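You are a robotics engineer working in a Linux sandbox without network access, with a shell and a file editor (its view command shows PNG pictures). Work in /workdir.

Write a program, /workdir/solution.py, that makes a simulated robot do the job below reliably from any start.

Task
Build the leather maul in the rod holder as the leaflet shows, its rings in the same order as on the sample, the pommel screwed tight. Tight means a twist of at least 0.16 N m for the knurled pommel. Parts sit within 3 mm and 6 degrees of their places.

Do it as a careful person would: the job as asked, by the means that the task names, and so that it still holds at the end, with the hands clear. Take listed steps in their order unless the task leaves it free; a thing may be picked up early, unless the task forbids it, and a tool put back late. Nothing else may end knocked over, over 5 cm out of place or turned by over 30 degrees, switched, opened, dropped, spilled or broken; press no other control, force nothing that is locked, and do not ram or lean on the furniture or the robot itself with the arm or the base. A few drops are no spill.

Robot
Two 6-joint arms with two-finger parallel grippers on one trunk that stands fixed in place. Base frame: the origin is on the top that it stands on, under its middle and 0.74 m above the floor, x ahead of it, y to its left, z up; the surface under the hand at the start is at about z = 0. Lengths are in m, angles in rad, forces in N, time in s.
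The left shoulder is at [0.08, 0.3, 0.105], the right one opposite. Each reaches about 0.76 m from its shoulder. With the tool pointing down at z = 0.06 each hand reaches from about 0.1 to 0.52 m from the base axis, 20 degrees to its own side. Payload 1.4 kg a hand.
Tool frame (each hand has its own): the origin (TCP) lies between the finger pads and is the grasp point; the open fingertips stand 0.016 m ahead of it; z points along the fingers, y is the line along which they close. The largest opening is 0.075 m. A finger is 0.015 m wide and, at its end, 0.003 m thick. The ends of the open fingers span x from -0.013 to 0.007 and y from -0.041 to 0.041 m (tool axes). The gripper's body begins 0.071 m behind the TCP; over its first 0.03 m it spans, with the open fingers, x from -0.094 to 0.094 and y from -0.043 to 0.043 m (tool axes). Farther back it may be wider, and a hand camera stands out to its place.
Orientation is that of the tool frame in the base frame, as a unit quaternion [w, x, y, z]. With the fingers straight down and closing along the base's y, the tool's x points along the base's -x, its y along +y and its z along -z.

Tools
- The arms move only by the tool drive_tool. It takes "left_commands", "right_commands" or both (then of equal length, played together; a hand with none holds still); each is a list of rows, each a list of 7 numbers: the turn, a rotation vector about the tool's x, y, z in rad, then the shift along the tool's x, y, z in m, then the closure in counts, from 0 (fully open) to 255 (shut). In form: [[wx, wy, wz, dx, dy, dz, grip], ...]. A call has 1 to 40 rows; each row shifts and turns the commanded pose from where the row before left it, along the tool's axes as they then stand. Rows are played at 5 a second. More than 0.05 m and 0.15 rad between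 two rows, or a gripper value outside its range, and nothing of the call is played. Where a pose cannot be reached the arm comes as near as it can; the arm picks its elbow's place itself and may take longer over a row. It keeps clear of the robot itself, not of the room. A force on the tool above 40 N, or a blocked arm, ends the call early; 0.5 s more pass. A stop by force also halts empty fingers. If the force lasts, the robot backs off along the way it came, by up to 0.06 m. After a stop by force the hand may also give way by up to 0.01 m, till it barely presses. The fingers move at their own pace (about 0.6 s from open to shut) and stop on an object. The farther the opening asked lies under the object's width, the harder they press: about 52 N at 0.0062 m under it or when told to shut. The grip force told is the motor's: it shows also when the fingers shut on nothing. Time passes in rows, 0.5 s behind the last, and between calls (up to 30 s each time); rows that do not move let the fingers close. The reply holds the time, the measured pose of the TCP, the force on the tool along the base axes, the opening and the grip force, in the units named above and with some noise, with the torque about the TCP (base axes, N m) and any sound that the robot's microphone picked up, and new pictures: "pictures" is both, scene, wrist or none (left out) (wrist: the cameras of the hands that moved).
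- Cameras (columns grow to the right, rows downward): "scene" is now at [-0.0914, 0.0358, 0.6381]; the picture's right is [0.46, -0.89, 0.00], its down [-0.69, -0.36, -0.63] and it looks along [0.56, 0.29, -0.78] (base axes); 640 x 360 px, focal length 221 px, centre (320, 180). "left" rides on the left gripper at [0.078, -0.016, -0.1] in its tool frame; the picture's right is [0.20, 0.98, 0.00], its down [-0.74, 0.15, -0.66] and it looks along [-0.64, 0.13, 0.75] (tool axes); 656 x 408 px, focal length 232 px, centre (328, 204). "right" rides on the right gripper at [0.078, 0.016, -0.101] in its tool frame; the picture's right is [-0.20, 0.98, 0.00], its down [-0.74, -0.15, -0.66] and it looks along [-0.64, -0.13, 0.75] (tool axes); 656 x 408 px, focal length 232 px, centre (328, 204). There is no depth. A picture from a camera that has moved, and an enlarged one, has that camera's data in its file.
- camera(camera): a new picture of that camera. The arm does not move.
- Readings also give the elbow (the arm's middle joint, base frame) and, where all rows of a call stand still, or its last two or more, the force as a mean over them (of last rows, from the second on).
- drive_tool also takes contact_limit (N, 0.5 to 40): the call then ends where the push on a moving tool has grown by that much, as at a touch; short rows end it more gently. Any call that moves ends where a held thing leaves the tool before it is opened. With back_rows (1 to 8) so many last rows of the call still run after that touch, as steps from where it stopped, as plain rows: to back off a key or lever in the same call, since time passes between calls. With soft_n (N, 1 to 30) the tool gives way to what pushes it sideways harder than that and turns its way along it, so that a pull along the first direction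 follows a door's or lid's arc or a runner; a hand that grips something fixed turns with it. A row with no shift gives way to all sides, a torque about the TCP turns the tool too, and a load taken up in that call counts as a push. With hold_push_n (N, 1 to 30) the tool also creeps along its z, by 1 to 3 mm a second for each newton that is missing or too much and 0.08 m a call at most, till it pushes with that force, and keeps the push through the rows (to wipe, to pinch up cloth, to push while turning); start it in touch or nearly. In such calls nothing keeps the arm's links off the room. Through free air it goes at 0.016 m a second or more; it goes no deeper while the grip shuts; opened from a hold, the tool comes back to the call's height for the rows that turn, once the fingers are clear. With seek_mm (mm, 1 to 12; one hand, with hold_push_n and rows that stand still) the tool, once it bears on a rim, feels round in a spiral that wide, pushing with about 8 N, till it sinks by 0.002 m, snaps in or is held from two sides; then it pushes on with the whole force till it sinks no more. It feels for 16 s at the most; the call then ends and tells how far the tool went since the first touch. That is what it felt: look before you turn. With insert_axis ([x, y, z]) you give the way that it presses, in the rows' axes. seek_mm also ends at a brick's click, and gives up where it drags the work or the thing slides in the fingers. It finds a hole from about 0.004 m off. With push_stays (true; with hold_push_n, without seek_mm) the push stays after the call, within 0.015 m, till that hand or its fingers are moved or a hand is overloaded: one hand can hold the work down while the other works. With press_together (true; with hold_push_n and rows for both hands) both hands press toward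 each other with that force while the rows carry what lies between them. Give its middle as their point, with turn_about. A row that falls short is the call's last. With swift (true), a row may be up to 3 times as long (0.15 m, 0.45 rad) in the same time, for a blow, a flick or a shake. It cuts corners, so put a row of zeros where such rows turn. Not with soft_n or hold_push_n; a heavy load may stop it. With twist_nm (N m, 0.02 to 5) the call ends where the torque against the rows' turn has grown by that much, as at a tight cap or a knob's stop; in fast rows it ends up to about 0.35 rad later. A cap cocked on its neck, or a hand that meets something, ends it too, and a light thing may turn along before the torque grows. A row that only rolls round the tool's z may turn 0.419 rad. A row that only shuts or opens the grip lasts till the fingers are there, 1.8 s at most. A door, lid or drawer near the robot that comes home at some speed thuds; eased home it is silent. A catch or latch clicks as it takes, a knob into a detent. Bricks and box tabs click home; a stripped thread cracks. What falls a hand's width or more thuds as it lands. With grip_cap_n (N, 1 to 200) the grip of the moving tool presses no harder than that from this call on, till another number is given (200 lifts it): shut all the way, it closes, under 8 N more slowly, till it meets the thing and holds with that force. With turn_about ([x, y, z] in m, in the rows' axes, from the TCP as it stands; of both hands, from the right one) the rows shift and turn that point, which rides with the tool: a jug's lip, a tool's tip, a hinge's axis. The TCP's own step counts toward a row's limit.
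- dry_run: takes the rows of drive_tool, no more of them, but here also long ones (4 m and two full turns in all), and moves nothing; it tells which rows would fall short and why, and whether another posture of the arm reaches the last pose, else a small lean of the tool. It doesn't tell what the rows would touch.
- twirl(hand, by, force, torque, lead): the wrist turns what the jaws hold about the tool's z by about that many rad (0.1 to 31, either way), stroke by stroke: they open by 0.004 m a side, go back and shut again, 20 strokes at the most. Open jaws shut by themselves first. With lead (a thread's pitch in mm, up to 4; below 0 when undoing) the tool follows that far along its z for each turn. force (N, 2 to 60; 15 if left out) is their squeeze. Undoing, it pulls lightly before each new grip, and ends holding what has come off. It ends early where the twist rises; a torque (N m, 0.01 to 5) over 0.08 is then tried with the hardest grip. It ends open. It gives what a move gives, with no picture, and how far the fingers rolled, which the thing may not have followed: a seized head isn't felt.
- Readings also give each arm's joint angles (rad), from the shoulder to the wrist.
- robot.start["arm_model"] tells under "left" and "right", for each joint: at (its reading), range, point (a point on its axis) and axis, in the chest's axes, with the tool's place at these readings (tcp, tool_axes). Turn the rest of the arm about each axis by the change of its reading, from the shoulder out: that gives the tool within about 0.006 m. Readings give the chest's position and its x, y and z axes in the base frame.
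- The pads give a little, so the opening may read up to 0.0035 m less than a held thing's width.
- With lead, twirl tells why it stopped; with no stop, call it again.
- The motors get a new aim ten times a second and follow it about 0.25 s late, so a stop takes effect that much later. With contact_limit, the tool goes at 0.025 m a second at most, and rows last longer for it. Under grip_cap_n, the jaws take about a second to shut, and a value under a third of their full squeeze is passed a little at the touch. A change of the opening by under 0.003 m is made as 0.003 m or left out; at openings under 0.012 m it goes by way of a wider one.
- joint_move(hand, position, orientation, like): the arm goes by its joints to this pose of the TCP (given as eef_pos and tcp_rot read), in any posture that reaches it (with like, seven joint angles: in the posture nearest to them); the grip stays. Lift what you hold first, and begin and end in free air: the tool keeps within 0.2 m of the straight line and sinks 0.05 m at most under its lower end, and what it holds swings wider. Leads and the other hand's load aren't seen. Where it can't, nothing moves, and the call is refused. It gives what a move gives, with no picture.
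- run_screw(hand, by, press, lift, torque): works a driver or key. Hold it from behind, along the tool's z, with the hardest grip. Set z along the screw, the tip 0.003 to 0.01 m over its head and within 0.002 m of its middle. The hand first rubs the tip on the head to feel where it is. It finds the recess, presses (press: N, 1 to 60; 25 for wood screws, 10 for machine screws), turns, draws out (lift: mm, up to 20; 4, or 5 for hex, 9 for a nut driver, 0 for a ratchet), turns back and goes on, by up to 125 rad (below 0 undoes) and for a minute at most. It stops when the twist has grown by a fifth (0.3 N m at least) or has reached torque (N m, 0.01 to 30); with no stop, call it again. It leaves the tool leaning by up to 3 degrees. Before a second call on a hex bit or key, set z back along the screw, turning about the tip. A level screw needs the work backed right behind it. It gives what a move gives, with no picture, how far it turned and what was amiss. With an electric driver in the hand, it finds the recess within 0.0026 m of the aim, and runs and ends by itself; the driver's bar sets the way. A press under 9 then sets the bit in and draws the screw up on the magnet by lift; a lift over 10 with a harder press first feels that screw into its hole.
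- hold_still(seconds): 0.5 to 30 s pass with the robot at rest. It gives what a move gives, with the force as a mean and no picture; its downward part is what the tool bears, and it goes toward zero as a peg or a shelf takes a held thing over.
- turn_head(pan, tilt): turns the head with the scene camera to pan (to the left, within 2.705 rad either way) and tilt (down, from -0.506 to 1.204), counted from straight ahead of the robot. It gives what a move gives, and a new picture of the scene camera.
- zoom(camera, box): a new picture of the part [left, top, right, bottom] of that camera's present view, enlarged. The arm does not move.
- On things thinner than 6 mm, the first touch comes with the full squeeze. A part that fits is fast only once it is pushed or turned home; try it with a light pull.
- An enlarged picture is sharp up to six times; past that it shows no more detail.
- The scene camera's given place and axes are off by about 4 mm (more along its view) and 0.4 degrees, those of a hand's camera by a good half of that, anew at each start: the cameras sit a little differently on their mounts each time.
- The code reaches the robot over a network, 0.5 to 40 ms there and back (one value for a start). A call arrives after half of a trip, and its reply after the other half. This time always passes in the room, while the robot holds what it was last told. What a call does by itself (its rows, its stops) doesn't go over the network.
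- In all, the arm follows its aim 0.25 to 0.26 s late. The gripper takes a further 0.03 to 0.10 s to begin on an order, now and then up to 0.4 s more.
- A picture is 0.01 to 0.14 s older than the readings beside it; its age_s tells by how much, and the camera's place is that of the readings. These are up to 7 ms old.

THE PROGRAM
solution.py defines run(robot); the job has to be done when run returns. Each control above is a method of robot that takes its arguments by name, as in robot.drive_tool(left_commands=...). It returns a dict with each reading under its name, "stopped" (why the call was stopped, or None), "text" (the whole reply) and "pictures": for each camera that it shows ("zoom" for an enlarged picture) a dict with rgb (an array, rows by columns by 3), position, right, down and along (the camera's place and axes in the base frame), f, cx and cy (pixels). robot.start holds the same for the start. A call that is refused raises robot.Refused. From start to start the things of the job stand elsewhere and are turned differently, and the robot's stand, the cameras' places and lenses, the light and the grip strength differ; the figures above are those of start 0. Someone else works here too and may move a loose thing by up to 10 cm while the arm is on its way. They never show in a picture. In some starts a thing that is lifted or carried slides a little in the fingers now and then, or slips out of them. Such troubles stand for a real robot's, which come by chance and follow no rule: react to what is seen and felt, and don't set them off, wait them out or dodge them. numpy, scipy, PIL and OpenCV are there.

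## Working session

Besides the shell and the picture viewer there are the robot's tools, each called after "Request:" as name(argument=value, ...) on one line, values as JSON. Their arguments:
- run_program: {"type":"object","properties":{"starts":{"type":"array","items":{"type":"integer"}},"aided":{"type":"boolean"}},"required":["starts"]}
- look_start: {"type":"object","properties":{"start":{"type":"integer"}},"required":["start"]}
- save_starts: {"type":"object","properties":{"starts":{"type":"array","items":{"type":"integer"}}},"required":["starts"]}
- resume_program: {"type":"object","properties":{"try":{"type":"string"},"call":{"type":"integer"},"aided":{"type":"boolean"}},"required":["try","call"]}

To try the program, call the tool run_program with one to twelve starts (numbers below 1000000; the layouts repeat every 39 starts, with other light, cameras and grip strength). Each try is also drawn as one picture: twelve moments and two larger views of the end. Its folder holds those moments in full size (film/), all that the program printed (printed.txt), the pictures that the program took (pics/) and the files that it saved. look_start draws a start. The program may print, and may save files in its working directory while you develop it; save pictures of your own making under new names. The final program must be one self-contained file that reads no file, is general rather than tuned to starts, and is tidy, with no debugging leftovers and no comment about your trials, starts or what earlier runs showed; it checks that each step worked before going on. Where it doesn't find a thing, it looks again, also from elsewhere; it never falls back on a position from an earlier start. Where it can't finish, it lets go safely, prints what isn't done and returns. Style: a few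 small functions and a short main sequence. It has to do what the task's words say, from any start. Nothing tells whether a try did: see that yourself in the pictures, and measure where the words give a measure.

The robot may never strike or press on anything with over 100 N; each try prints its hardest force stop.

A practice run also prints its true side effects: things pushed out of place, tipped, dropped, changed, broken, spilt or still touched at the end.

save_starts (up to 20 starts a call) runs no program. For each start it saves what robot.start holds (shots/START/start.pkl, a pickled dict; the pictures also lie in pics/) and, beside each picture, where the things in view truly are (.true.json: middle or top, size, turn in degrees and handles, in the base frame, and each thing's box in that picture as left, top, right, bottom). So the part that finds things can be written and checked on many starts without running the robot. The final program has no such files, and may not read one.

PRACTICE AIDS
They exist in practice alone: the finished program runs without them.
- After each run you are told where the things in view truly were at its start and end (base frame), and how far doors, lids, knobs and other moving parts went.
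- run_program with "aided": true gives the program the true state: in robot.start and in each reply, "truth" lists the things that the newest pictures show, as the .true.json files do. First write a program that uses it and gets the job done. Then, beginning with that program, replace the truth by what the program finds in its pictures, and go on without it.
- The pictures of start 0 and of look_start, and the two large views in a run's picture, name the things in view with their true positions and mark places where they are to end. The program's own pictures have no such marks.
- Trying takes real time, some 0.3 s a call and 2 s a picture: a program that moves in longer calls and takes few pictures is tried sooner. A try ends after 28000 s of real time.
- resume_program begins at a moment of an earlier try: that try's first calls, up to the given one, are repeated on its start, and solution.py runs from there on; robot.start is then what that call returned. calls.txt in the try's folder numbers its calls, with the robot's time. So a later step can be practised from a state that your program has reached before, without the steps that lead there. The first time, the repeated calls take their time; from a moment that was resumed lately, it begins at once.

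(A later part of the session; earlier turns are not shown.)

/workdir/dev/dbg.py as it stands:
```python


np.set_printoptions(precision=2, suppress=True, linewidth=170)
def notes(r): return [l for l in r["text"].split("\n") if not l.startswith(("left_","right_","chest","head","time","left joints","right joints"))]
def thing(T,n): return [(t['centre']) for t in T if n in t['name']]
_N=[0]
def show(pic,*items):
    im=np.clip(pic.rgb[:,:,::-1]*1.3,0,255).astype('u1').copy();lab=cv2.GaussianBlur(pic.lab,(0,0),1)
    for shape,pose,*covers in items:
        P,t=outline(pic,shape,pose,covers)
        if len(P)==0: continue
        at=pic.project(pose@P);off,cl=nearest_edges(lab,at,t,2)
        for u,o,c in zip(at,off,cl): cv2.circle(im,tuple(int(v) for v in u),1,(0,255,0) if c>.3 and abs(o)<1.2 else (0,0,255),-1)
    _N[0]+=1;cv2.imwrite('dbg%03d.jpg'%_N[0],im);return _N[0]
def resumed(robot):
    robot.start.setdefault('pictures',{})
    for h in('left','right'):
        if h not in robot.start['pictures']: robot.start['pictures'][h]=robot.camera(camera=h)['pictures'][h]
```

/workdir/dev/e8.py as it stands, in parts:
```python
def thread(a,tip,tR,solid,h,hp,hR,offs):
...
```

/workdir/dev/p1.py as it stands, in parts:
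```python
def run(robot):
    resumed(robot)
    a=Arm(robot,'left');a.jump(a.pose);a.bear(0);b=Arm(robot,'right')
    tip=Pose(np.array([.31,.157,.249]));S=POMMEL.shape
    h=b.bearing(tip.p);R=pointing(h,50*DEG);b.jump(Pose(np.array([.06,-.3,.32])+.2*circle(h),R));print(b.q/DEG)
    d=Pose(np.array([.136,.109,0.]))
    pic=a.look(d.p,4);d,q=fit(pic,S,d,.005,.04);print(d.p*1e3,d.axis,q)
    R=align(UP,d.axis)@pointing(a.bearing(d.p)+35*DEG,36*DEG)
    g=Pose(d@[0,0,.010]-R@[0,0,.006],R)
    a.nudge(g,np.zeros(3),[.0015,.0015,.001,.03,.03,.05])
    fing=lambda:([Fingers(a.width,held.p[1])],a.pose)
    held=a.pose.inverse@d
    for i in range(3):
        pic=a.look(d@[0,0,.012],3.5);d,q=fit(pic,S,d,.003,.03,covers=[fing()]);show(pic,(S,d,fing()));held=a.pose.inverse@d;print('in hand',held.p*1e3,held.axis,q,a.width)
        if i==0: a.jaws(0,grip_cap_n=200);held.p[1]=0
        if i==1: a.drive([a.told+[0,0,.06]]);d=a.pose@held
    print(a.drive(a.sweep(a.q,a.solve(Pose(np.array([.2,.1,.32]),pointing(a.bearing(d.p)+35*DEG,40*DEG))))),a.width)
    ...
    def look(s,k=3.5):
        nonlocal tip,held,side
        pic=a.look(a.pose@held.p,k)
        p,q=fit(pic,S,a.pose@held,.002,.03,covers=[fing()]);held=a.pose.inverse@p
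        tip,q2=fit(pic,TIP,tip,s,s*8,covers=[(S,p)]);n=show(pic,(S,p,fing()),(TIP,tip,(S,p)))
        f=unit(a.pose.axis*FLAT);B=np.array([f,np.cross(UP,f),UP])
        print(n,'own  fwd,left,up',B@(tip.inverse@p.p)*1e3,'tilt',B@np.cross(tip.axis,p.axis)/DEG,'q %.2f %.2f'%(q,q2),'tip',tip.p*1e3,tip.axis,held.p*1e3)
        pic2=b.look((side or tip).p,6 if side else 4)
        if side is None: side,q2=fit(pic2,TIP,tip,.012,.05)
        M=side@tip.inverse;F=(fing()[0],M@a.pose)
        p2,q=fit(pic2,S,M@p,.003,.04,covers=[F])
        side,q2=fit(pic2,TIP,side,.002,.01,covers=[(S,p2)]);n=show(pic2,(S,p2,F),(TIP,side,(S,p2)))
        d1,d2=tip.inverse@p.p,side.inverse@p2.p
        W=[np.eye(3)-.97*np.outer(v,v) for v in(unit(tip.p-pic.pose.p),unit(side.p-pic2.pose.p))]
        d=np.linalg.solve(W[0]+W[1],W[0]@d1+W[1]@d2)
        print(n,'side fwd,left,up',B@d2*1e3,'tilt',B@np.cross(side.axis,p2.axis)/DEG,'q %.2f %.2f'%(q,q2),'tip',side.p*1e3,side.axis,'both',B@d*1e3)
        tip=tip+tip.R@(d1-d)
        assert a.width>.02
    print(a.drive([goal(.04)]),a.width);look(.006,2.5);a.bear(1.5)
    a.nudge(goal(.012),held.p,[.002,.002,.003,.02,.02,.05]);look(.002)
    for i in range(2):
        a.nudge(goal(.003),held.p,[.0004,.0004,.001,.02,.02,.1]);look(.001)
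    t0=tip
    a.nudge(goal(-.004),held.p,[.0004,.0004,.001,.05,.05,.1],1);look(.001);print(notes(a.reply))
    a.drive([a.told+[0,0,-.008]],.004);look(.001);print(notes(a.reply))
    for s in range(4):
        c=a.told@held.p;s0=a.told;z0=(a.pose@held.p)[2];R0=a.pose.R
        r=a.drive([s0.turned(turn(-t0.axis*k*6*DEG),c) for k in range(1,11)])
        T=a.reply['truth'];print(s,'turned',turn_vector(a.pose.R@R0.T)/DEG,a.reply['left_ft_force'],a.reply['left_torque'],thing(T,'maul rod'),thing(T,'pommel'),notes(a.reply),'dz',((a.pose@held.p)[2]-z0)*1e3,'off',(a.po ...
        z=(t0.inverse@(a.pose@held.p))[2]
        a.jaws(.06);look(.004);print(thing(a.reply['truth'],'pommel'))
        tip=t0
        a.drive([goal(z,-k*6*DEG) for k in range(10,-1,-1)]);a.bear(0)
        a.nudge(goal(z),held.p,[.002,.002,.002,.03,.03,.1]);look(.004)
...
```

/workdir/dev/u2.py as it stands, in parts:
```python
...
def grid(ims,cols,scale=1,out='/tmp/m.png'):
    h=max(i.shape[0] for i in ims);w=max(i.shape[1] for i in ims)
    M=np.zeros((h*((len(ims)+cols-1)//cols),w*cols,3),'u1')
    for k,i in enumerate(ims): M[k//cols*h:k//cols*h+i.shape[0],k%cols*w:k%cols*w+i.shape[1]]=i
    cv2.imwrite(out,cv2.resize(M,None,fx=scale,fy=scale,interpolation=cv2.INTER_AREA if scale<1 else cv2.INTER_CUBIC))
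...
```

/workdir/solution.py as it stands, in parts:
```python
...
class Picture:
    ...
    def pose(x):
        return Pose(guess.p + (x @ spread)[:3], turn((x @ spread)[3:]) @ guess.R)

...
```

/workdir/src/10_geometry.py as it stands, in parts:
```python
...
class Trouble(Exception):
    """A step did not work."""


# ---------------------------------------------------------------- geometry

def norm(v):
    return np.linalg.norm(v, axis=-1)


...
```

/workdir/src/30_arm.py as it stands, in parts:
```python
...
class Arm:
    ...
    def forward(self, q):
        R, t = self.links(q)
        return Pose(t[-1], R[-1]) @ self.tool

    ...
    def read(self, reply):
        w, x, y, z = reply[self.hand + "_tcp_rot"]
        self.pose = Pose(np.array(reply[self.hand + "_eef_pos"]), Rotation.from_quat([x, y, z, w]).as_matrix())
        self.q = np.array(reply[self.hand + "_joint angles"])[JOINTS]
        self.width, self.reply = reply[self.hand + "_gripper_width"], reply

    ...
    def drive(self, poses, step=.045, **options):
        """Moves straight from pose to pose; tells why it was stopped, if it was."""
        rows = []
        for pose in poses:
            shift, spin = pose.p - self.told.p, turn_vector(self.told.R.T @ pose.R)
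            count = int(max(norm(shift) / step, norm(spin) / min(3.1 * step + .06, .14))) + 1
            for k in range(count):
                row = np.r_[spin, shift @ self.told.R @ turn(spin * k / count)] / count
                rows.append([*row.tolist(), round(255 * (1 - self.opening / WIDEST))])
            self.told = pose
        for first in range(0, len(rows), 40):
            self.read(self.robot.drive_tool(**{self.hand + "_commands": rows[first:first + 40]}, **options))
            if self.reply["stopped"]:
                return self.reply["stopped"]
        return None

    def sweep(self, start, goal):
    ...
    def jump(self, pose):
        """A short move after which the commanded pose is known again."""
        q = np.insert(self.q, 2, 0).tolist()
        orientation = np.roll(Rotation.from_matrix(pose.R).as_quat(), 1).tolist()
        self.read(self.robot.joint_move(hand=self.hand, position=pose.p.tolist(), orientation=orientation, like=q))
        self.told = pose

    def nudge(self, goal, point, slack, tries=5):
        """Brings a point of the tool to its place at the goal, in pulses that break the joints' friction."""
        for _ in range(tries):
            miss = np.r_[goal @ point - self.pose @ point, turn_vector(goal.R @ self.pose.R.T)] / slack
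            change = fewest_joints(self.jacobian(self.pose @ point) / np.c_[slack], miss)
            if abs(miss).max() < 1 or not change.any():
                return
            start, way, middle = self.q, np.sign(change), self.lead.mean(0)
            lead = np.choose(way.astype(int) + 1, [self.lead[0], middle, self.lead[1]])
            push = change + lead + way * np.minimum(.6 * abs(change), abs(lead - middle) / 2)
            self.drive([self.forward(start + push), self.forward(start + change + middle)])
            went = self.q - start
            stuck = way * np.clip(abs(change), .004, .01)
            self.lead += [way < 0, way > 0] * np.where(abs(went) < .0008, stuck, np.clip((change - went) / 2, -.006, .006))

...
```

Request:
resume_program(try="016_start4", call=82)

```text
start 4: the program crashed; ended at 124 s after 38 calls; force stops 0; side effects: ml nut is still touched; picture: runs/026_start4/film.png
truly, at the start (base frame, m): rod holder middle [0.31, 0.157, 0.016], turned -90.0 degrees; maul rod middle [0.45, 0.535, 0.114], turned -118.0 degrees; rawhide disc middle [0.118, 0.422, 0.008], turned 148.0 degrees; rawhide disc middle [0.254, 0.302, 0.017], turned -90.0 degrees; rawhide disc middle [0.39, 0.674, 0.008], turned -56.0 degrees; rawhide disc middle [0.329, 0.347, 0.017], turned -90.0 degrees; brass collar middle [0.46, 0.449, 0.009], turned 60.0 degrees; leather ring middle [0.451, 0.031, 0.014], turned -2.0 degrees; leather ring middle [0.452, -0.068, 0.014], turned 75.0 degrees; leather ring middle [0.409, 0.107, 0.005], turned -102.0 degrees; leather ring middle [0.245, -0.104, 0.014], turned -7.0 degrees; leather ring middle [0.202, 0.086, 0.005], turned 172.0 degrees; leather ring middle [0.493, -0.153, 0.005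], turned 138.0 degrees; leather ring middle [0.41, -0.265, 0.005], turned 54.0 degrees; leather ring middle [0.107, -0.026, 0.005], turned -17.0 degrees; leather ring middle [0.304, -0.121, 0.014], turned 149.0 degrees
truly, at the end (base frame, m): rod holder middle [0.31, 0.157, 0.016], turned -90.0 degrees; maul rod middle [0.31, 0.158, 0.135], turned -152.0 degrees; rawhide disc middle [0.118, 0.422, 0.008], turned 148.0 degrees; rawhide disc middle [0.212, 0.392, 0.015], turned -21.0 degrees; rawhide disc middle [0.254, 0.301, 0.017], turned -90.0 degrees; rawhide disc middle [0.39, 0.674, 0.008], turned -56.0 degrees; rawhide disc middle [0.328, 0.346, 0.017], turned -90.0 degrees; brass collar middle [0.46, 0.448, 0.009], turned 61.0 degrees; leather ring middle [0.451, 0.031, 0.014], turned -2.0 degrees; leather ring middle [0.452, -0.068, 0.014], turned 75.0 degrees; leather ring middle [0.409, 0.107, 0.005], turned -102.0 degrees; leather ring middle [0.245, -0.104, 0.014], turned -7.0 degrees; leather ring middle [0.202, 0.086, 0.005], turned 172.0 degrees; leather ring middle [0.493, -0.153, 0.005], turned 138.0 degrees; leather ring middle [0.41, -0.265, 0.005], turned 54.0 degrees; leather ring middle [0.107, -0.026, 0.005], turned -17.0 degrees
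7  0.02 -0.82] 0.6915814015396842 0.0742
in hand [ 5.78  1.99 17.6 ] [-0.57 -0.   -0.82] 0.6381797218112291 0.0338
in hand [ 7.09  2.82 17.  ] [-0.57 -0.01 -0.82] 0.6675976704530486 0.0338
None 0.0338
None 0.0338
4 own  fwd,left,up [-3.7  -8.26 35.37] tilt [ 2.01 -0.33 -0.05] q 0.67 0.81 tip [311.6  162.95 246.28] [0.03 0.01 1.  ] [ 6.05  2.34 17.88]
5 side fwd,left,up [-8.64 -7.17 40.09] tilt [ 3.72 -1.06 -0.27] q 0.61 0.68 tip [359.86 177.83 239.14] [0.09 0.06 0.99] both [-9.82 -9.22 40.11]
6 own  fwd,left,up [5.98 3.01 4.34] tilt [-0.36 -0.85  0.03] q 0.73 0.92 tip [311.93 160.93 247.24] [0.04 0.01 1.  ] [ 5.93  2.13 17.85]
7 side fwd,left,up [4.31 2.88 7.89] tilt [ 2.93 -0.85 -0.2 ] q 0.57 0.63 tip [359.93 177.83 239.29] [0.09 0.06 0.99] both [3.58 2.5  6.92]
8 own  fwd,left,up [ 1.34 -0.51  1.02] tilt [ 0.07 -0.4   0.  ] q 0.71 0.96 tip [312.51 161.36 246.54] [0.04 0.01 1.  ] [ 5.89  1.88 17.6 ]
9 side fwd,left,up [2.59 3.89 2.09] tilt [ 3.31 -0.7  -0.24] q 0.54 0.69 tip [356.73 173.11 240.67] [0.09 0.06 0.99] both [-0.26 -0.61  2.43]
10 own  fwd,left,up [ 1.38 -0.49  1.02] tilt [ 0.15 -0.53  0.  ] q 0.72 0.96 tip [312.62 161.59 246.4 ] [0.05 0.01 1.  ] [ 5.92  1.89 17.75]
11 side fwd,left,up [1.47 2.21 2.27] tilt [ 3.98 -0.86 -0.29] q 0.57 0.69 tip [354.52 169.77 241.59] [0.09 0.06 0.99] both [-0.38 -0.67  2.4 ]
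12 own  fwd,left,up [ 0.99  0.1  -6.05] tilt [ 0.14 -0.92 -0.  ] q 0.73 0.97 tip [313.47 160.36 246.69] [0.05 0.01 1.  ] [ 5.61  2.   18.07]
13 side fwd,left,up [-1.27 -0.42 -4.66] tilt [ 3.65 -1.17 -0.27] q 0.60 0.73 tip [355.96 169.08 241.51] [0.09 0.06 0.99] both [-1.1  -0.18 -4.9 ]
[]
14 own  fwd,left,up [ 0.62  0.05 -5.82] tilt [ 0.07 -1.63  0.01] q 0.72 0.96 tip [313.07 161.2  246.34] [0.05 0.01 1.  ] [ 5.53  1.95 18.02]
15 side fwd,left,up [-1.34 -1.   -4.71] tilt [ 2.8  -1.22 -0.17] q 0.60 0.73 tip [355.12 170.08 241.41] [0.09 0.05 0.99] both [-0.84 -0.19 -5.02]
[]
Traceback (most recent call last):
  File "solution.py", line 510, in run
    T=a.reply['truth'];print(s,'turned',turn_vector(a.pose.R@R0.T)/DEG,a.reply['left_ft_force'],a.reply['left_torque'],thing(T,'maul rod'),thing(T,'pommel'),notes(a.reply),'dz',((a.pose@held.p)[2]-z0)*1e3,'off',(a.pose@held.p-t0.p)*1e3);look(.003)
      ~~~~~~~^^^^^^^^^
KeyError: 'truth'
```

Request:
resume_program(try="016_start4", call=82, aided=true)

```text
start 4: the program crashed; ended at 151 s after 65 calls; force stops 1, the hardest at 63 N; side effects: none; picture: runs/027_start4/film.png
truly, at the start (base frame, m): rod holder middle [0.31, 0.157, 0.016], turned -90.0 degrees; maul rod middle [0.45, 0.535, 0.114], turned -118.0 degrees; rawhide disc middle [0.118, 0.422, 0.008], turned 148.0 degrees; rawhide disc middle [0.254, 0.302, 0.017], turned -90.0 degrees; rawhide disc middle [0.39, 0.674, 0.008], turned -56.0 degrees; rawhide disc middle [0.329, 0.347, 0.017], turned -90.0 degrees; brass collar middle [0.46, 0.449, 0.009], turned 60.0 degrees; leather ring middle [0.451, 0.031, 0.014], turned -2.0 degrees; leather ring middle [0.452, -0.068, 0.014], turned 75.0 degrees; leather ring middle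 [0.409, 0.107, 0.005], turned -102.0 degrees; leather ring middle [0.245, -0.104, 0.014], turned -7.0 degrees; leather ring middle [0.202, 0.086, 0.005], turned 172.0 degrees; leather ring middle [0.493, -0.153, 0.005], turned 138.0 degrees; leather ring middle [0.41, -0.265, 0.005], turned 54.0 degrees; leather ring middle [0.107, -0.026, 0.005], turned -17.0 degrees; leather ring middle [0.304, -0.121, 0.014], turned 149.0 degrees
truly, at the end (base frame, m): rod holder middle [0.31, 0.157, 0.016], turned -90.0 degrees; maul rod middle [0.274, 0.012, 0.031], turned 152.0 degrees; rawhide disc middle [0.118, 0.422, 0.008], turned 148.0 degrees; rawhide disc middle [0.212, 0.392, 0.015], turned -21.0 degrees; rawhide disc middle [0.254, 0.301, 0.017], turned -90.0 degrees; rawhide disc middle [0.39, 0.674, 0.008], turned -56.0 degrees; rawhide disc middle [0.328, 0.346, 0.017], turned -90.0 degrees; brass collar middle [0.46, 0.448, 0.009], turned 61.0 degrees; leather ring middle [0.451, 0.031, 0.014], turned -2.0 degrees; leather ring middle [0.452, -0.068, 0.014], turned 75.0 degrees; leather ring middle [0.409, 0.107, 0.005], turned -102.0 degrees; leather ring middle [0.222, -0.135, 0.01], turned -17.0 degrees; leather ring middle [0.152, 0.056, 0.005], turned -136.0 degrees; leather ring middle [0.493, -0.153, 0.005], turned 138.0 degrees; leather ring middle [0.41, -0.265, 0.005], turned 54.0 degrees; leather ring middle [0.107, -0.026, 0.005], turned -17.0 degrees
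t 63 N'] dz 0.6659034493579907 off [ -3.86 -20.97   3.13]
16 own  fwd,left,up [  3.41 -18.38  10.25] tilt [ 4.21 -6.43  0.32] q 0.76 0.52 tip [326.92 154.56 235.67] [ 0.09 -0.    1.  ] [ 2.29  1.7  19.53]
17 side fwd,left,up [  1.99 -21.29   1.59] tilt [-2.21 -2.38  0.15] q 0.26 0.06 tip [355.33 167.76 241.39] [ 0.05 -0.    1.  ] both [  3.4  -19.55   5.54]
18 own  fwd,left,up [ -0.03 -24.67  -3.13] tilt [ 4.57 -6.41  0.27] q 0.08 0.16 tip [329.42 154.82 239.22] [ 0.11 -0.02  0.99] [ 4.35  1.17 21.36]
19 side fwd,left,up [  3.33 -22.87  -0.38] tilt [ 6.16 -6.43  0.15] q 0.10 0.08 tip [354.57 166.74 237.12] [ 0.05 -0.    1.  ] both [  2.49 -23.24  -2.23]
[]
20 own  fwd,left,up [ 46.37 -47.29 118.37] tilt [-14.13 -37.7    3.74] q 0.22 0.00 tip [316.82 164.14 243.75] [0.1  0.04 0.99] [ 4.24  2.62 20.39]
21 side fwd,left,up [ 46.34 -47.24 118.36] tilt [-14.13 -37.83   1.81] q 0.00 0.05 tip [354.57 166.65 237.12] [ 0.05 -0.    1.  ] both [ 46.38 -47.28 118.37]
1 turned [ 0.1  -0.63 -0.62] [-2.3, -1.6, -3.4] [-0.01, -0.02, 0.02] [[0.274, 0.012, 0.031]] [] ['left hand out of reach, approached as far as the arm can: row 1 (row 1: joint 4 at its end (1 is at the shoulder); short by 0.002 m and 0.087 rad)', 'stops so far: 1, the hardest at 63 N'] dz -3.1164517801047786 off [-23.84 -48.8  122.05]
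22 own  fwd,left,up [ 49.24 -40.92 117.44] tilt [-13.37 -37.59   3.73] q 0.22 0.00 tip [316.81 164.14 243.75] [0.1  0.04 0.99] [ 3.44  3.09 20.41]
23 side fwd,left,up [ 49.16 -40.99 117.42] tilt [-13.38 -37.71   1.76] q 0.00 0.05 tip [354.75 166.5  237.12] [ 0.05 -0.    1.  ] both [ 49.2  -40.97 117.46]
Traceback (most recent call last):
  File "solution.py", line 510, in run
    T=a.reply['truth'];print(s,'turned',turn_vector(a.pose.R@R0.T)/DEG,a.reply['left_ft_force'],a.reply['left_torque'],thing(T,'maul rod'),thing(T,'pommel'),notes(a.reply),'dz',((a.pose@held.p)[2]-z0)*1e3,'off',(a.pose@held.p-t0.p)*1e3);look(.003)
                                                                                                                                                                                                                                             ~~~~^^^^^^
  File "solution.py", line 499, in look
    assert a.width>.02
           ^^^^^^^^^^^
AssertionError
```

```bash
cd /workdir/dev; python3 - <<'E'
from u2 import *
ims=[cv2.imread('/workdir/runs/027_start4/dbg%03d.jpg'%i) for i in (10,11,14,15,16,17,18,19,37)]
grid(ims,3,.7)
E
```

```text
[ WARN:0@0.450] global loadsave.cpp:275 findDecoder imread_('/workdir/runs/027_start4/dbg037.jpg'): can't open/read file: check file path/integrity
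Traceback (most recent call last):
  File "<stdin>", line 3, in <module>
  File "/workdir/dev/u2.py", line 17, in grid
    h=max(i.shape[0] for i in ims);w=max(i.shape[1] for i in ims)
  File "/workdir/dev/u2.py", line 17, in <genexpr>
    h=max(i.shape[0] for i in ims);w=max(i.shape[1] for i in ims)
          ^^^^^^^
AttributeError: 'NoneType' object has no attribute 'shape'
```

View /tmp/m.png

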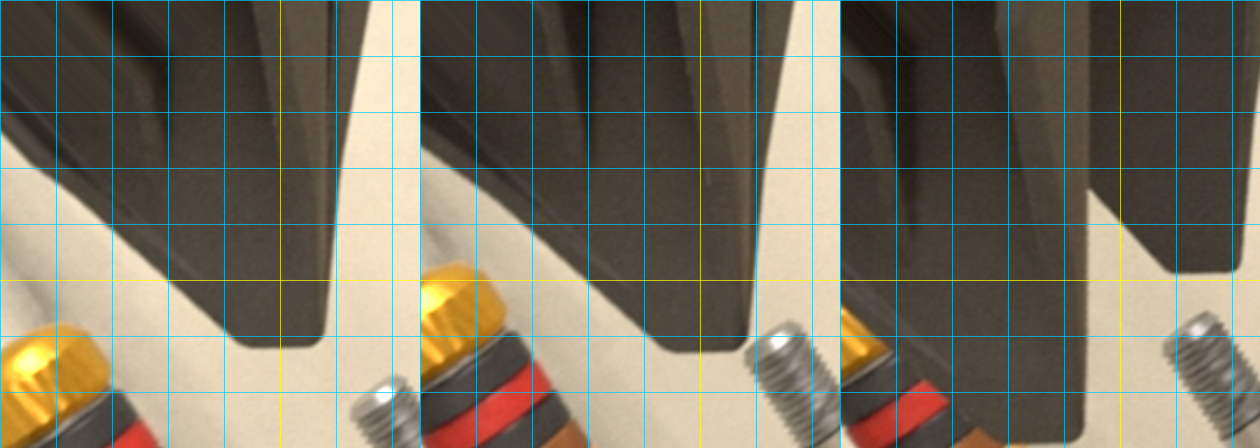

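```bash
cd /workdir/dev; grep -A4 '^14 own' ../runs/027_start4/printed.txt | cut -c1-600; python3 - <<'E'
from u2 import *
ims=[cv2.imread('/workdir/runs/027_start4/dbg%03d.jpg'%i) for i in (10,11,14,15,16,17)]
grid(ims,3,.7)
E
```

```text
14 own  fwd,left,up [ -3.45 -16.53   0.1 ] tilt [ 1.35 -5.82  0.06] q 0.74 0.87 tip [313.9  162.31 245.17] [0.11 0.03 0.99] [ 2.57  1.6  19.67]
15 side fwd,left,up [ -4.47 -16.24   2.33] tilt [ 1.4  -4.92 -0.07] q 0.61 0.73 tip [353.75 169.04 241.22] [ 0.05 -0.    1.  ] both [ -5.19 -17.06   1.78]
['stops so far: 1, the hardest at 63 N']
0 turned [ -2.09  -3.94 -59.33] [-4.2, 0.1, -2.3] [0.05, -0.21, 0.11] [[0.319, 0.152, 0.137]] [] ['stops so far: 1, the hardest at 63 N'] dz 0.6659034493579907 off [ -3.86 -20.97   3.13]
16 own  fwd,left,up [  3.41 -18.38  10.25] tilt [ 4.21 -6.43  0.32] q 0.76 0.52 tip [326.92 154.56 235.67] [ 0.09 -0.    1.  ] [ 2.29  1.7  19.53]
```

View /tmp/m.png

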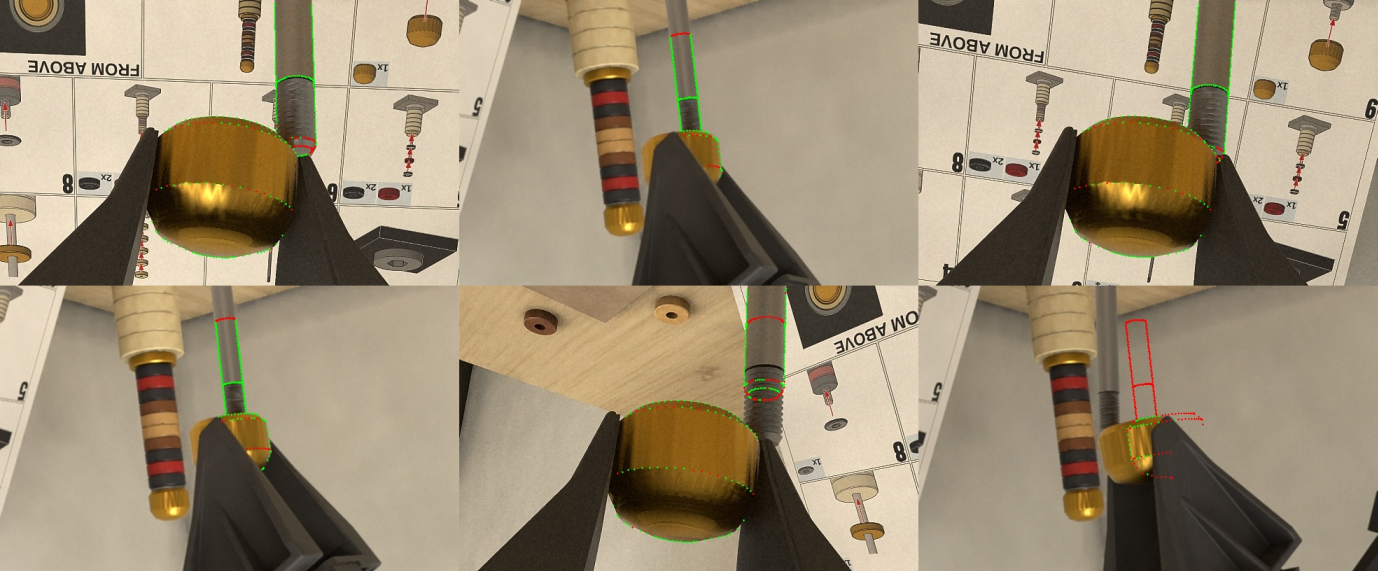

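```bash
cd /workdir/dev; head -18 ../runs/027_start4/printed.txt | cut -c1-250; sed -n 93,112p ../runs/027_start4/calls.txt | tr '\n' ';'; echo;  sed -n 93,112p ../runs/026_start4/calls.txt | tr '\n' ';'; python3 - <<'E'
from u2 import *
ims=[cv2.imread('/workdir/runs/027_start4/dbg%03d.jpg'%i) for i in (3,4,5,6,7,8)]
grid(ims,3,.7)
E
```

```text
[ 61.02 -33.98  90.13  74.48  88.98  -0.8 ]
[134.39 112.45  -2.28] [ 0.03 -0.01  1.  ] 0.608786500282789
in hand [ 2.33 -1.97 20.53] [-0.56  0.01 -0.83] 0.694947288548053 0.0746
in hand [ 3.09  1.98 19.76] [-0.56  0.01 -0.83] 0.5922607876535517 0.0338
in hand [ 4.27  3.14 19.07] [-0.56  0.   -0.83] 0.6433994421564013 0.0338
None 0.0338
None 0.0338
4 own  fwd,left,up [-27.93 -35.79  39.68] tilt [ 2.44 -5.72  0.01] q 0.61 0.86 tip [309.88 163.6  247.82] [0.08 0.02 1.  ] [ 3.08  1.38 19.8 ]
5 side fwd,left,up [-34.9  -34.28  49.26] tilt [ 1.87 -6.61 -0.04] q 0.70 0.65 tip [353.33 169.37 241.06] [ 0.04 -0.    1.  ] both [-37.5  -38.74  48.06]
6 own  fwd,left,up [-12.18 -16.18   6.06] tilt [ 1.92 -1.48 -0.13] q 0.69 0.86 tip [312.91 161.82 246.14] [0.09 0.02 1.  ] [ 3.29  1.7  19.77]
7 side fwd,left,up [-15.16 -16.59   9.26] tilt [ 1.64  2.06 -0.08] q 0.56 0.63 tip [353.36 169.09 241.14] [ 0.04 -0.    1.  ] both [-15.54 -16.97   8.64]
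8 own  fwd,left,up [-11.24 -20.22   3.66] tilt [ 1.96 -2.02 -0.12] q 0.74 0.81 tip [313.23 163.01 246.86] [0.1  0.02 0.99] [ 3.03  2.04 19.84]
9 side fwd,left,up [-13.42 -18.28   8.58] tilt [ 1.86 -1.41 -0.08] q 0.64 0.61 tip [353.21 168.7  241.22] [ 0.04 -0.01  1.  ] both [-15.62 -21.44   7.71]
10 own  fwd,left,up [ -3.02 -18.42   0.2 ] tilt [ 5.93 -5.15 -0.4 ] q 0.77 0.79 tip [314.82 163.8  246.59] [0.1  0.04 0.99] [ 2.62  1.82 19.57]
11 side fwd,left,up [ -3.76 -17.28   3.72] tilt [ 6.02 -5.   -0.27] q 0.65 0.73 tip [353.05 168.62 241.24] [ 0.04 -0.    1.  ] both [ -5.28 -18.96   2.8 ]
12 own  fwd,left,up [ -3.46 -16.44   0.22] tilt [ 0.85 -5.09  0.  ] q 0.75 0.85 tip [315.74 160.95 245.84] [0.11 0.01 0.99] [ 2.97  1.99 19.61]
13 side fwd,left,up [ -5.57 -18.65   1.73] tilt [ 0.47 -1.51 -0.03] q 0.52 0.74 tip [355.3  167.5  241.48] [ 0.05 -0.01  1.  ] both [ -4.62 -16.86   1.12]
['stops so far: 1, the hardest at 63 N']
93 103.9 s zoom;94 105.7 s drive_tool;95 105.7 s zoom;96 106.8 s drive_tool;97 106.8 s zoom;98 109.0 s drive_tool;99 110.4 s drive_tool;100 110.4 s zoom;101 110.7 s zoom;102 112.3 s drive_tool;103 113.3 s drive_tool;104 114.2 s drive_tool;105 115.2 s drive_tool;106 116.2 s drive_tool;107 116.2 s zoom;108 116.5 s zoom;109 117.9 s drive_tool;110 119.0 s drive_tool;111 120.3 s drive_tool;112 121.4 s drive_tool;
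93 103.6 s zoom;94 105.4 s drive_tool;95 105.5 s zoom;96 106.5 s drive_tool;97 106.5 s zoom;98 108.8 s drive_tool;99 110.3 s drive_tool;100 110.3 s zoom;101 110.7 s zoom;102 112.2 s drive_tool;103 113.1 s drive_tool;104 113.1 s zoom;105 113.4 s zoom;106 114.7 s drive_tool;107 115.6 s drive_tool;108 116.5 s drive_tool;109 116.6 s zoom;110 116.8 s zoom;111 118.0 s drive_tool;112 118.1 s zoom;
```

View /tmp/m.png

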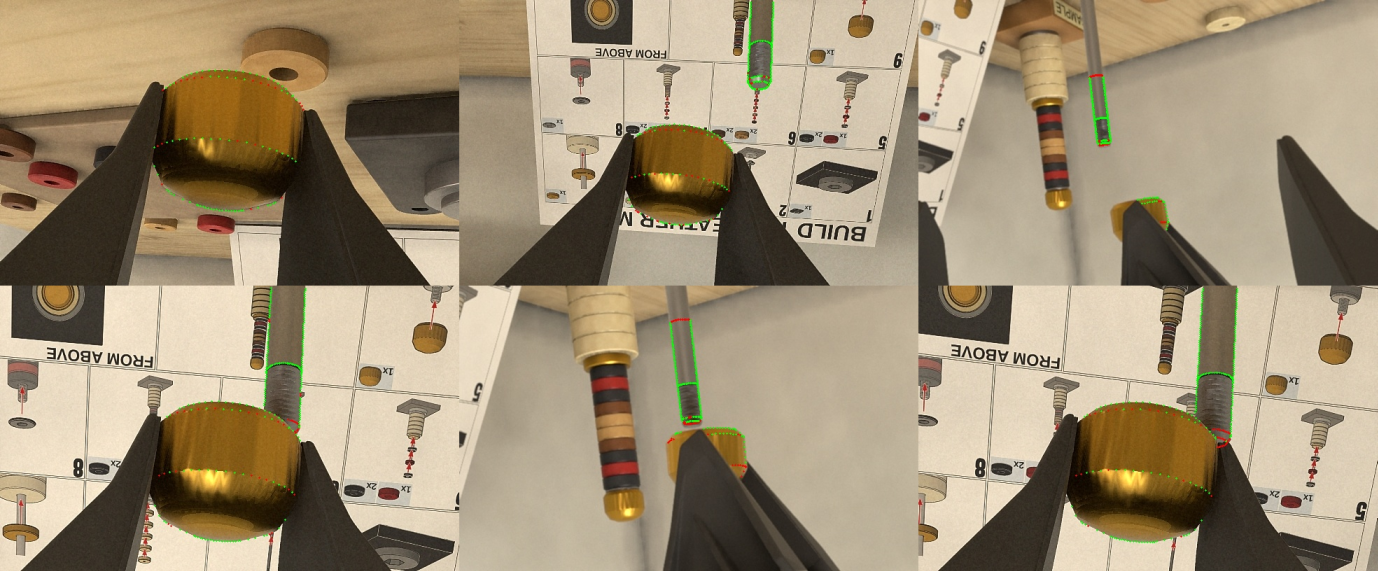

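```bash
cd /workdir
python3 - <<'E'
s=open('src/30_arm.py').read()
s=s.replace('''            if self.reply["stopped"]:
                return self.reply["stopped"]
        return None
''','''            reason = self.reply["stopped"] or "out of reach" in self.reply["text"] and "a pose is out of reach"
            if reason:
                self.jump(self.pose)
                raise Stopped(reason)
''').replace('"""Moves straight from pose to pose; tells why it was stopped, if it was."""','"""Moves straight from pose to pose."""')
s=s.replace('''            self.drive([self.forward(start + push), self.forward(start + change + middle)])
''','''            ramp = np.linspace(lead, change + lead, int(norm(goal @ point - self.pose @ point) / step) + 2)[1:-1]
            self.drive([self.forward(start + q) for q in (*ramp, push, change + middle)])
''').replace('slack, tries=5):','slack, tries=5, step=.008):')
open('src/30_arm.py','w').write(s)
s=open('src/10_geometry.py').read()
s=s.replace('''did not work."""
''','''did not work."""


class Stopped(Trouble):
    """A move was cut short."""
''')
open('src/10_geometry.py','w').write(s)
s=open('dev/p1.py').read()
s=s.replace("d@[0,0,.010]-R@[0,0,.006]","d@[0,0,.014]-R@[0,0,.006]")
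s=s.replace("        tip=tip+tip.R@(d1-d)\n","        tip=tip+tip.R@(d1-d);side=side+side.R@(d2-d)\n")
s=s.replace("for s in range(4)","for s in range(6)")
open('dev/p1.py','w').write(s)
E
cat src/[0-8]*.py dev/dbg.py dev/p1.py > solution.py
```

```text
(no output)
```

Request:
resume_program(try="016_start4", call=82, aided=true)

```text
start 4: the program ran to its end; ended at 200 s after 116 calls; force stops 0; side effects: ml nut is still touched; picture: runs/028_start4/film.png
truly, at the start (base frame, m): rod holder middle [0.31, 0.157, 0.016], turned -90.0 degrees; maul rod middle [0.45, 0.535, 0.114], turned -118.0 degrees; rawhide disc middle [0.118, 0.422, 0.008], turned 148.0 degrees; rawhide disc middle [0.254, 0.302, 0.017], turned -90.0 degrees; rawhide disc middle [0.39, 0.674, 0.008], turned -56.0 degrees; rawhide disc middle [0.329, 0.347, 0.017], turned -90.0 degrees; brass collar middle [0.46, 0.449, 0.009], turned 60.0 degrees; leather ring middle [0.451, 0.031, 0.014], turned -2.0 degrees; leather ring middle [0.452, -0.068, 0.014], turned 75.0 degrees; leather ring middle [0.409, 0.107, 0.005], turned -102.0 degrees; leather ring middle [0.245, -0.104, 0.014], turned -7.0 degrees; leather ring middle [0.202, 0.086, 0.005], turned 172.0 degrees; leather ring middle [0.493, -0.153, 0.005], turned 138.0 degrees; leather ring middle [0.41, -0.265, 0.005], turned 54.0 degrees; leather ring middle [0.107, -0.026, 0.005], turned -17.0 degrees; leather ring middle [0.304, -0.121, 0.014], turned 149.0 degrees
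truly, at the end (base frame, m): rod holder middle [0.31, 0.157, 0.016], turned -90.0 degrees; maul rod middle [0.31, 0.158, 0.136], turned -153.0 degrees; rawhide disc middle [0.118, 0.422, 0.008], turned 148.0 degrees; rawhide disc middle [0.212, 0.392, 0.015], turned -21.0 degrees; rawhide disc middle [0.254, 0.301, 0.017], turned -90.0 degrees; rawhide disc middle [0.39, 0.674, 0.008], turned -56.0 degrees; rawhide disc middle [0.328, 0.346, 0.017], turned -90.0 degrees; brass collar middle [0.46, 0.448, 0.009], turned 61.0 degrees; leather ring middle [0.451, 0.031, 0.014], turned -2.0 degrees; leather ring middle [0.452, -0.068, 0.014], turned 75.0 degrees; leather ring middle [0.409, 0.107, 0.005], turned -102.0 degrees; leather ring middle [0.245, -0.104, 0.014], turned -7.0 degrees; leather ring middle [0.202, 0.086, 0.005], turned 172.0 degrees; leather ring middle [0.493, -0.153, 0.005], turned 138.0 degrees; leather ring middle [0.41, -0.265, 0.005], turned 54.0 degrees; leather ring middle [0.107, -0.026, 0.005], turned -17.0 degrees
] [ 0.05 -0.01  1.  ] [ 2.57 -1.89  8.1 ]
37 side fwd,left,up [ 0.49  2.56 -4.98] tilt [ 3.49  3.12 -0.29] q 0.51 0.66 tip [364.04 182.72 237.71] [0.09 0.06 0.99] both [ 1.25  0.59 -5.89]
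[]
38 own  fwd,left,up [ 3.65  1.24 -7.56] tilt [ 0.87  1.04 -0.05] q 0.58 0.89 tip [312.42 160.81 246.15] [0.04 0.01 1.  ] [ 0.78 -2.24  9.85]
39 side fwd,left,up [ 0.73  4.87 -7.92] tilt [-2.84  0.64  0.22] q 0.38 0.68 tip [364.13 182.94 237.64] [0.09 0.06 0.99] both [-1.36  0.94 -6.95]
4 turned [ -3.44  -1.52 -58.54] [-4.5, -3.2, 0.2] [0.03, 0.04, 0.11] [[0.312, 0.157, 0.136]] [] [] dz 0.11439717070871325 off [ 1.58 -5.52 -6.96]
40 own  fwd,left,up [ 2.3   0.69 -7.37] tilt [-0.33  2.18 -0.11] q 0.60 0.84 tip [318.04 160.02 246.09] [0.06 0.   1.  ] [0.83 2.   8.81]
41 side fwd,left,up [ 0.75  2.3  -5.88] tilt [ 2.61  1.75 -0.2 ] q 0.47 0.63 tip [368.23 182.87 238.15] [0.1  0.06 0.99] both [ 1.44  0.76 -6.45]
42 own  fwd,left,up [ 2.09  0.89 -7.26] tilt [ 0.13  0.95 -0.04] q 0.58 0.83 tip [313.56 160.16 246.05] [ 0.05 -0.02  1.  ] [ 0.75 -1.72  4.22]
43 side fwd,left,up [ 0.77  1.9  -5.04] tilt [ 3.47  3.19 -0.3 ] q 0.50 0.64 tip [365.53 184.59 237.63] [0.1  0.06 0.99] both [ 1.1   1.01 -6.04]
[]
44 own  fwd,left,up [ 2.05  0.49 -6.93] tilt [ 0.17 -0.24 -0.  ] q 0.62 0.81 tip [312.23 160.49 246.2 ] [0.04 0.02 1.  ] [-0.3  -1.9   3.71]
45 side fwd,left,up [-0.22  3.8  -6.21] tilt [ 3.56 -0.64 -0.27] q 0.54 0.67 tip [364.62 183.61 237.99] [0.09 0.06 0.99] both [-2.06  0.27 -6.1 ]
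5 turned [ -3.09  -1.99 -58.18] [-4.0, -2.7, -0.9] [0.06, 0.0, 0.1] [[0.313, 0.157, 0.136]] [] [] dz -0.6824556813168625 off [ 1.76 -3.8  -6.02]
46 own  fwd,left,up [ 2.15  0.16 -7.01] tilt [-0.28  0.87 -0.05] q 0.61 0.72 tip [318.69 160.04 246.32] [0.06 0.01 1.  ] [-1.1   1.42  4.13]
47 side fwd,left,up [ 3.07 -3.37 -3.8 ] tilt [ 5.52  7.06 -0.83] q 0.54 0.49 tip [369.2  182.78 238.13] [0.1  0.05 0.99] both [ 1.25  0.08 -5.74]
48 own  fwd,left,up [ 1.64  0.03 -6.86] tilt [ 0.09 -0.63  0.03] q 0.73 0.76 tip [313.99 159.83 245.83] [ 0.06 -0.01  1.  ] [-1.35 -1.28  1.18]
49 side fwd,left,up [ 1.65 -0.11 -5.07] tilt [ 3.97  3.46 -0.33] q 0.54 0.57 tip [362.74 180.42 238.69] [0.09 0.06 0.99] both [ 1.46  0.14 -6.  ]
[]
50 own  fwd,left,up [ 2.35  0.54 -7.01] tilt [ 0.18 -0.61  0.  ] q 0.70 0.79 tip [312.41 160.63 246.11] [0.04 0.02 1.  ] [-0.19 -1.4   1.81]
51 side fwd,left,up [ 0.08  3.65 -6.54] tilt [ 3.54 -1.07 -0.24] q 0.59 0.71 tip [361.46 178.94 239.12] [0.09 0.06 0.99] both [-1.64  0.32 -6.43]
```

```bash
cd /workdir; cut -c1-215 runs/028_start4/printed.txt | sed 's/fwd,left,up//; s/ tip \[[^]]*\] \[[^]]*\]//' | head -64
```

```text
[ 60.79 -33.8   89.73  74.71  88.69  -0.8 ]
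[134.9  112.68  -2.36] [ 0.03 -0.01  1.  ] 0.5957431606618412
in hand [ 4.62 -1.87 18.68] [-0.57  0.   -0.82] 0.6667509932037659 0.0746
in hand [ 6.1   2.   18.57] [-0.58 -0.   -0.82] 0.6660891052631844 0.0336
in hand [ 6.38  3.06 19.73] [-0.6  -0.01 -0.8 ] 0.5806162308933035 0.0336
None 0.0336
None 0.0336
4 own   [ -7.64 -10.49  35.62] tilt [ 1.44 -1.31 -0.02] q 0.71 0.78 [ 6.26  2.21 18.48]
5 side  [-12.82  -9.9   39.03] tilt [ 4.39 -2.29 -0.25] q 0.59 0.68 both [-13.32 -11.39  39.28]
6 own   [6.13 2.61 5.15] tilt [-0.19 -0.43  0.01] q 0.71 0.92 [ 6.11  1.91 18.58]
7 side  [5.06 3.81 9.07] tilt [ 4.21 -1.68 -0.28] q 0.55 0.65 both [3.41 2.08 8.18]
8 own   [2.52 0.45 0.92] tilt [-0.65  0.44  0.02] q 0.73 0.95 [ 6.02  2.01 18.84]
9 side  [2.71 3.91 1.79] tilt [ 3.34 -0.53 -0.29] q 0.52 0.61 both [0.57 0.28 2.22]
10 own   [2.2  0.28 1.15] tilt [-0.71  0.06  0.03] q 0.71 0.97 [ 6.02  1.85 18.76]
11 side  [2.94 4.78 1.71] tilt [ 3.44 -0.29 -0.32] q 0.53 0.65 both [0.28 0.17 2.37]
12 own   [ 0.7   0.37 -3.94] tilt [-0.54  0.68  0.02] q 0.72 0.97 [ 6.22  1.77 18.62]
13 side  [-0.73  1.89 -2.13] tilt [ 3.87  0.33 -0.42] q 0.50 0.69 both [-1.92  0.01 -2.19]
[]
14 own   [ 0.61  0.09 -5.84] tilt [ 0.17 -1.32  0.02] q 0.73 0.97 [ 6.03  2.13 18.45]
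15 side  [-0.75  1.31 -4.56] tilt [ 3.66 -1.12 -0.27] q 0.53 0.71 both [-1.65 -0.21 -4.53]
[]
0 turned [ -2.99  -1.36 -57.36] [-5.0, 0.1, -3.4] [0.28, 0.02, 0.16] [[0.311, 0.159, 0.136]] [] [] dz -0.12104830447690063 off [-0.39  2.26 -4.65]
16 own   [ 1.55  0.23 -6.57] tilt [-0.21 -0.44  0.03] q 0.73 0.94 [ 5.87  2.06 18.73]
17 side  [ 0.8   1.62 -4.7 ] tilt [4.4  0.57 0.05] q 0.51 0.73 both [ 1.01  0.4  -5.38]
18 own   [ 1.35  0.21 -6.45] tilt [ 0.06 -0.25  0.01] q 0.67 0.92 [ 5.22 -0.38 18.63]
19 side  [ 0.18  3.44 -5.76] tilt [0.89 0.11 0.01] q 0.48 0.73 both [ 1.46  0.52 -5.83]
[]
20 own   [ 1.94  0.34 -6.79] tilt [ 0.58 -1.88  0.  ] q 0.74 0.92 [ 5.94 -0.58 17.88]
21 side  [ 1.02  3.19 -4.96] tilt [ 3.41 -1.72 -0.18] q 0.46 0.69 both [-0.85  0.02 -4.94]
1 turned [ -2.52  -2.32 -57.76] [-4.2, -0.4, -0.3] [0.11, -0.11, 0.13] [[0.312, 0.157, 0.136]] [] [] dz -0.580541310879007 off [ 1.12 -2.73 -5.78]
22 own   [ 1.86  0.38 -6.86] tilt [-0.15  0.44 -0.02] q 0.64 0.95 [ 6.05  1.92 17.07]
23 side  [ 1.21  1.12 -4.86] tilt [ 4.38  0.36 -0.  ] q 0.50 0.70 both [ 1.16  0.5  -5.65]
24 own   [ 1.21  0.14 -6.55] tilt [-0.12 -0.02  0.  ] q 0.64 0.92 [ 4.29 -0.48 13.05]
25 side  [ 1.59  1.86 -4.64] tilt [5.89 0.81 0.04] q 0.50 0.71 both [ 1.76  0.63 -5.56]
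[]
26 own   [ 2.02  0.33 -6.92] tilt [ 0.48 -1.23 -0.  ] q 0.65 0.96 [ 3.41 -1.73 11.6 ]
27 side  [-0.91  3.41 -5.57] tilt [ 2.82  0.   -0.26] q 0.45 0.70 both [-2.74 -0.14 -5.09]
2 turned [ -2.21  -1.97 -59.73] [-3.7, -1.2, 0.3] [0.09, -0.06, 0.12] [[0.312, 0.157, 0.136]] [] [] dz -0.268892295676032 off [ 0.17 -3.72 -5.47]
28 own   [ 2.25  0.76 -7.37] tilt [-0.15  1.9  -0.1 ] q 0.60 0.91 [ 3.08  2.41 12.5 ]
29 side  [ 0.84  1.61 -4.67] tilt [ 3.88  3.46 -0.4 ] q 0.51 0.68 both [ 0.87  0.8  -5.75]
30 own   [ 2.11 -0.14 -7.34] tilt [-0.8   0.88 -0.01] q 0.63 0.92 [ 4.1  -2.92 10.78]
31 side  [ 1.63  0.4  -4.13] tilt [ 4.78  3.69 -0.34] q 0.49 0.69 both [ 1.23  0.12 -5.58]
[]
32 own   [ 1.57  0.04 -6.8 ] tilt [-0.07 -0.71  0.01] q 0.58 0.94 [ 3.1  -4.5   9.32]
33 side  [ 0.    4.29 -6.48] tilt [ 0.84  0.9  -0.14] q 0.39 0.72 both [-2.52 -0.11 -5.7 ]
3 turned [ -2.72  -1.38 -58.37] [-4.4, -2.1, -0.1] [0.1, 0.0, 0.11] [[0.312, 0.157, 0.136]] [] [] dz -0.11016255404608377 off [-2.41 -4.6  -5.74]
34 own   [ 2.41  0.63 -7.44] tilt [-0.24  1.9  -0.09] q 0.66 0.87 [ 2.5   2.23 10.66]
35 side  [ 0.89  1.78 -5.06] tilt [ 3.74  3.35 -0.38] q 0.53 0.67 both [ 1.16  0.69 -6.03]
36 own   [ 2.62  0.43 -7.42] tilt [-0.21  1.17 -0.04] q 0.64 0.89 [ 2.57 -1.89  8.1 ]
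37 side  [ 0.49  2.56 -4.98] tilt [ 3.49  3.12 -0.29] q 0.51 0.66 both [ 1.25  0.59 -5.89]
[]
38 own   [ 3.65  1.24 -7.56] tilt [ 0.87  1.04 -0.05] q 0.58 0.89 [ 0.78 -2.24  9.85]
39 side  [ 0.73  4.87 -7.92] tilt [-2.84  0.64  0.22] q 0.38 0.68 both [-1.36  0.94 -6.95]
4 turned [ -3.44  -1.52 -58.54] [-4.5, -3.2, 0.2] [0.03, 0.04, 0.11] [[0.312, 0.157, 0.136]] [] [] dz 0.11439717070871325 off [ 1.58 -5.52 -6.96]
40 own   [ 2.3   0.69 -7.37] tilt [-0.33  2.18 -0.11] q 0.60 0.84 [0.83 2.   8.81]
41 side  [ 0.75  2.3  -5.88] tilt [ 2.61  1.75 -0.2 ] q 0.47 0.63 both [ 1.44  0.76 -6.45]
42 own   [ 2.09  0.89 -7.26] tilt [ 0.13  0.95 -0.04] q 0.58 0.83 [ 0.75 -1.72  4.22]
43 side  [ 0.77  1.9  -5.04] tilt [ 3.47  3.19 -0.3 ] q 0.50 0.64 both [ 1.1   1.01 -6.04]
[]
44 own   [ 2.05  0.49 -6.93] tilt [ 0.17 -0.24 -0.  ] q 0.62 0.81 [-0.3  -1.9   3.71]
45 side  [-0.22  3.8  -6.21] tilt [ 3.56 -0.64 -0.27] q 0.54 0.67 both [-2.06  0.27 -6.1 ]
5 turned [ -3.09  -1.99 -58.18] [-4.0, -2.7, -0.9] [0.06, 0.0, 0.1] [[0.313, 0.157, 0.136]] [] [] dz -0.6824556813168625 off [ 1.76 -3.8  -6.02]
46 own   [ 2.15  0.16 -7.01] tilt [-0.28  0.87 -0.05] q 0.61 0.72 [-1.1   1.42  4.13]
47 side  [ 3.07 -3.37 -3.8 ] tilt [ 5.52  7.06 -0.83] q 0.54 0.49 both [ 1.25  0.08 -5.74]
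```

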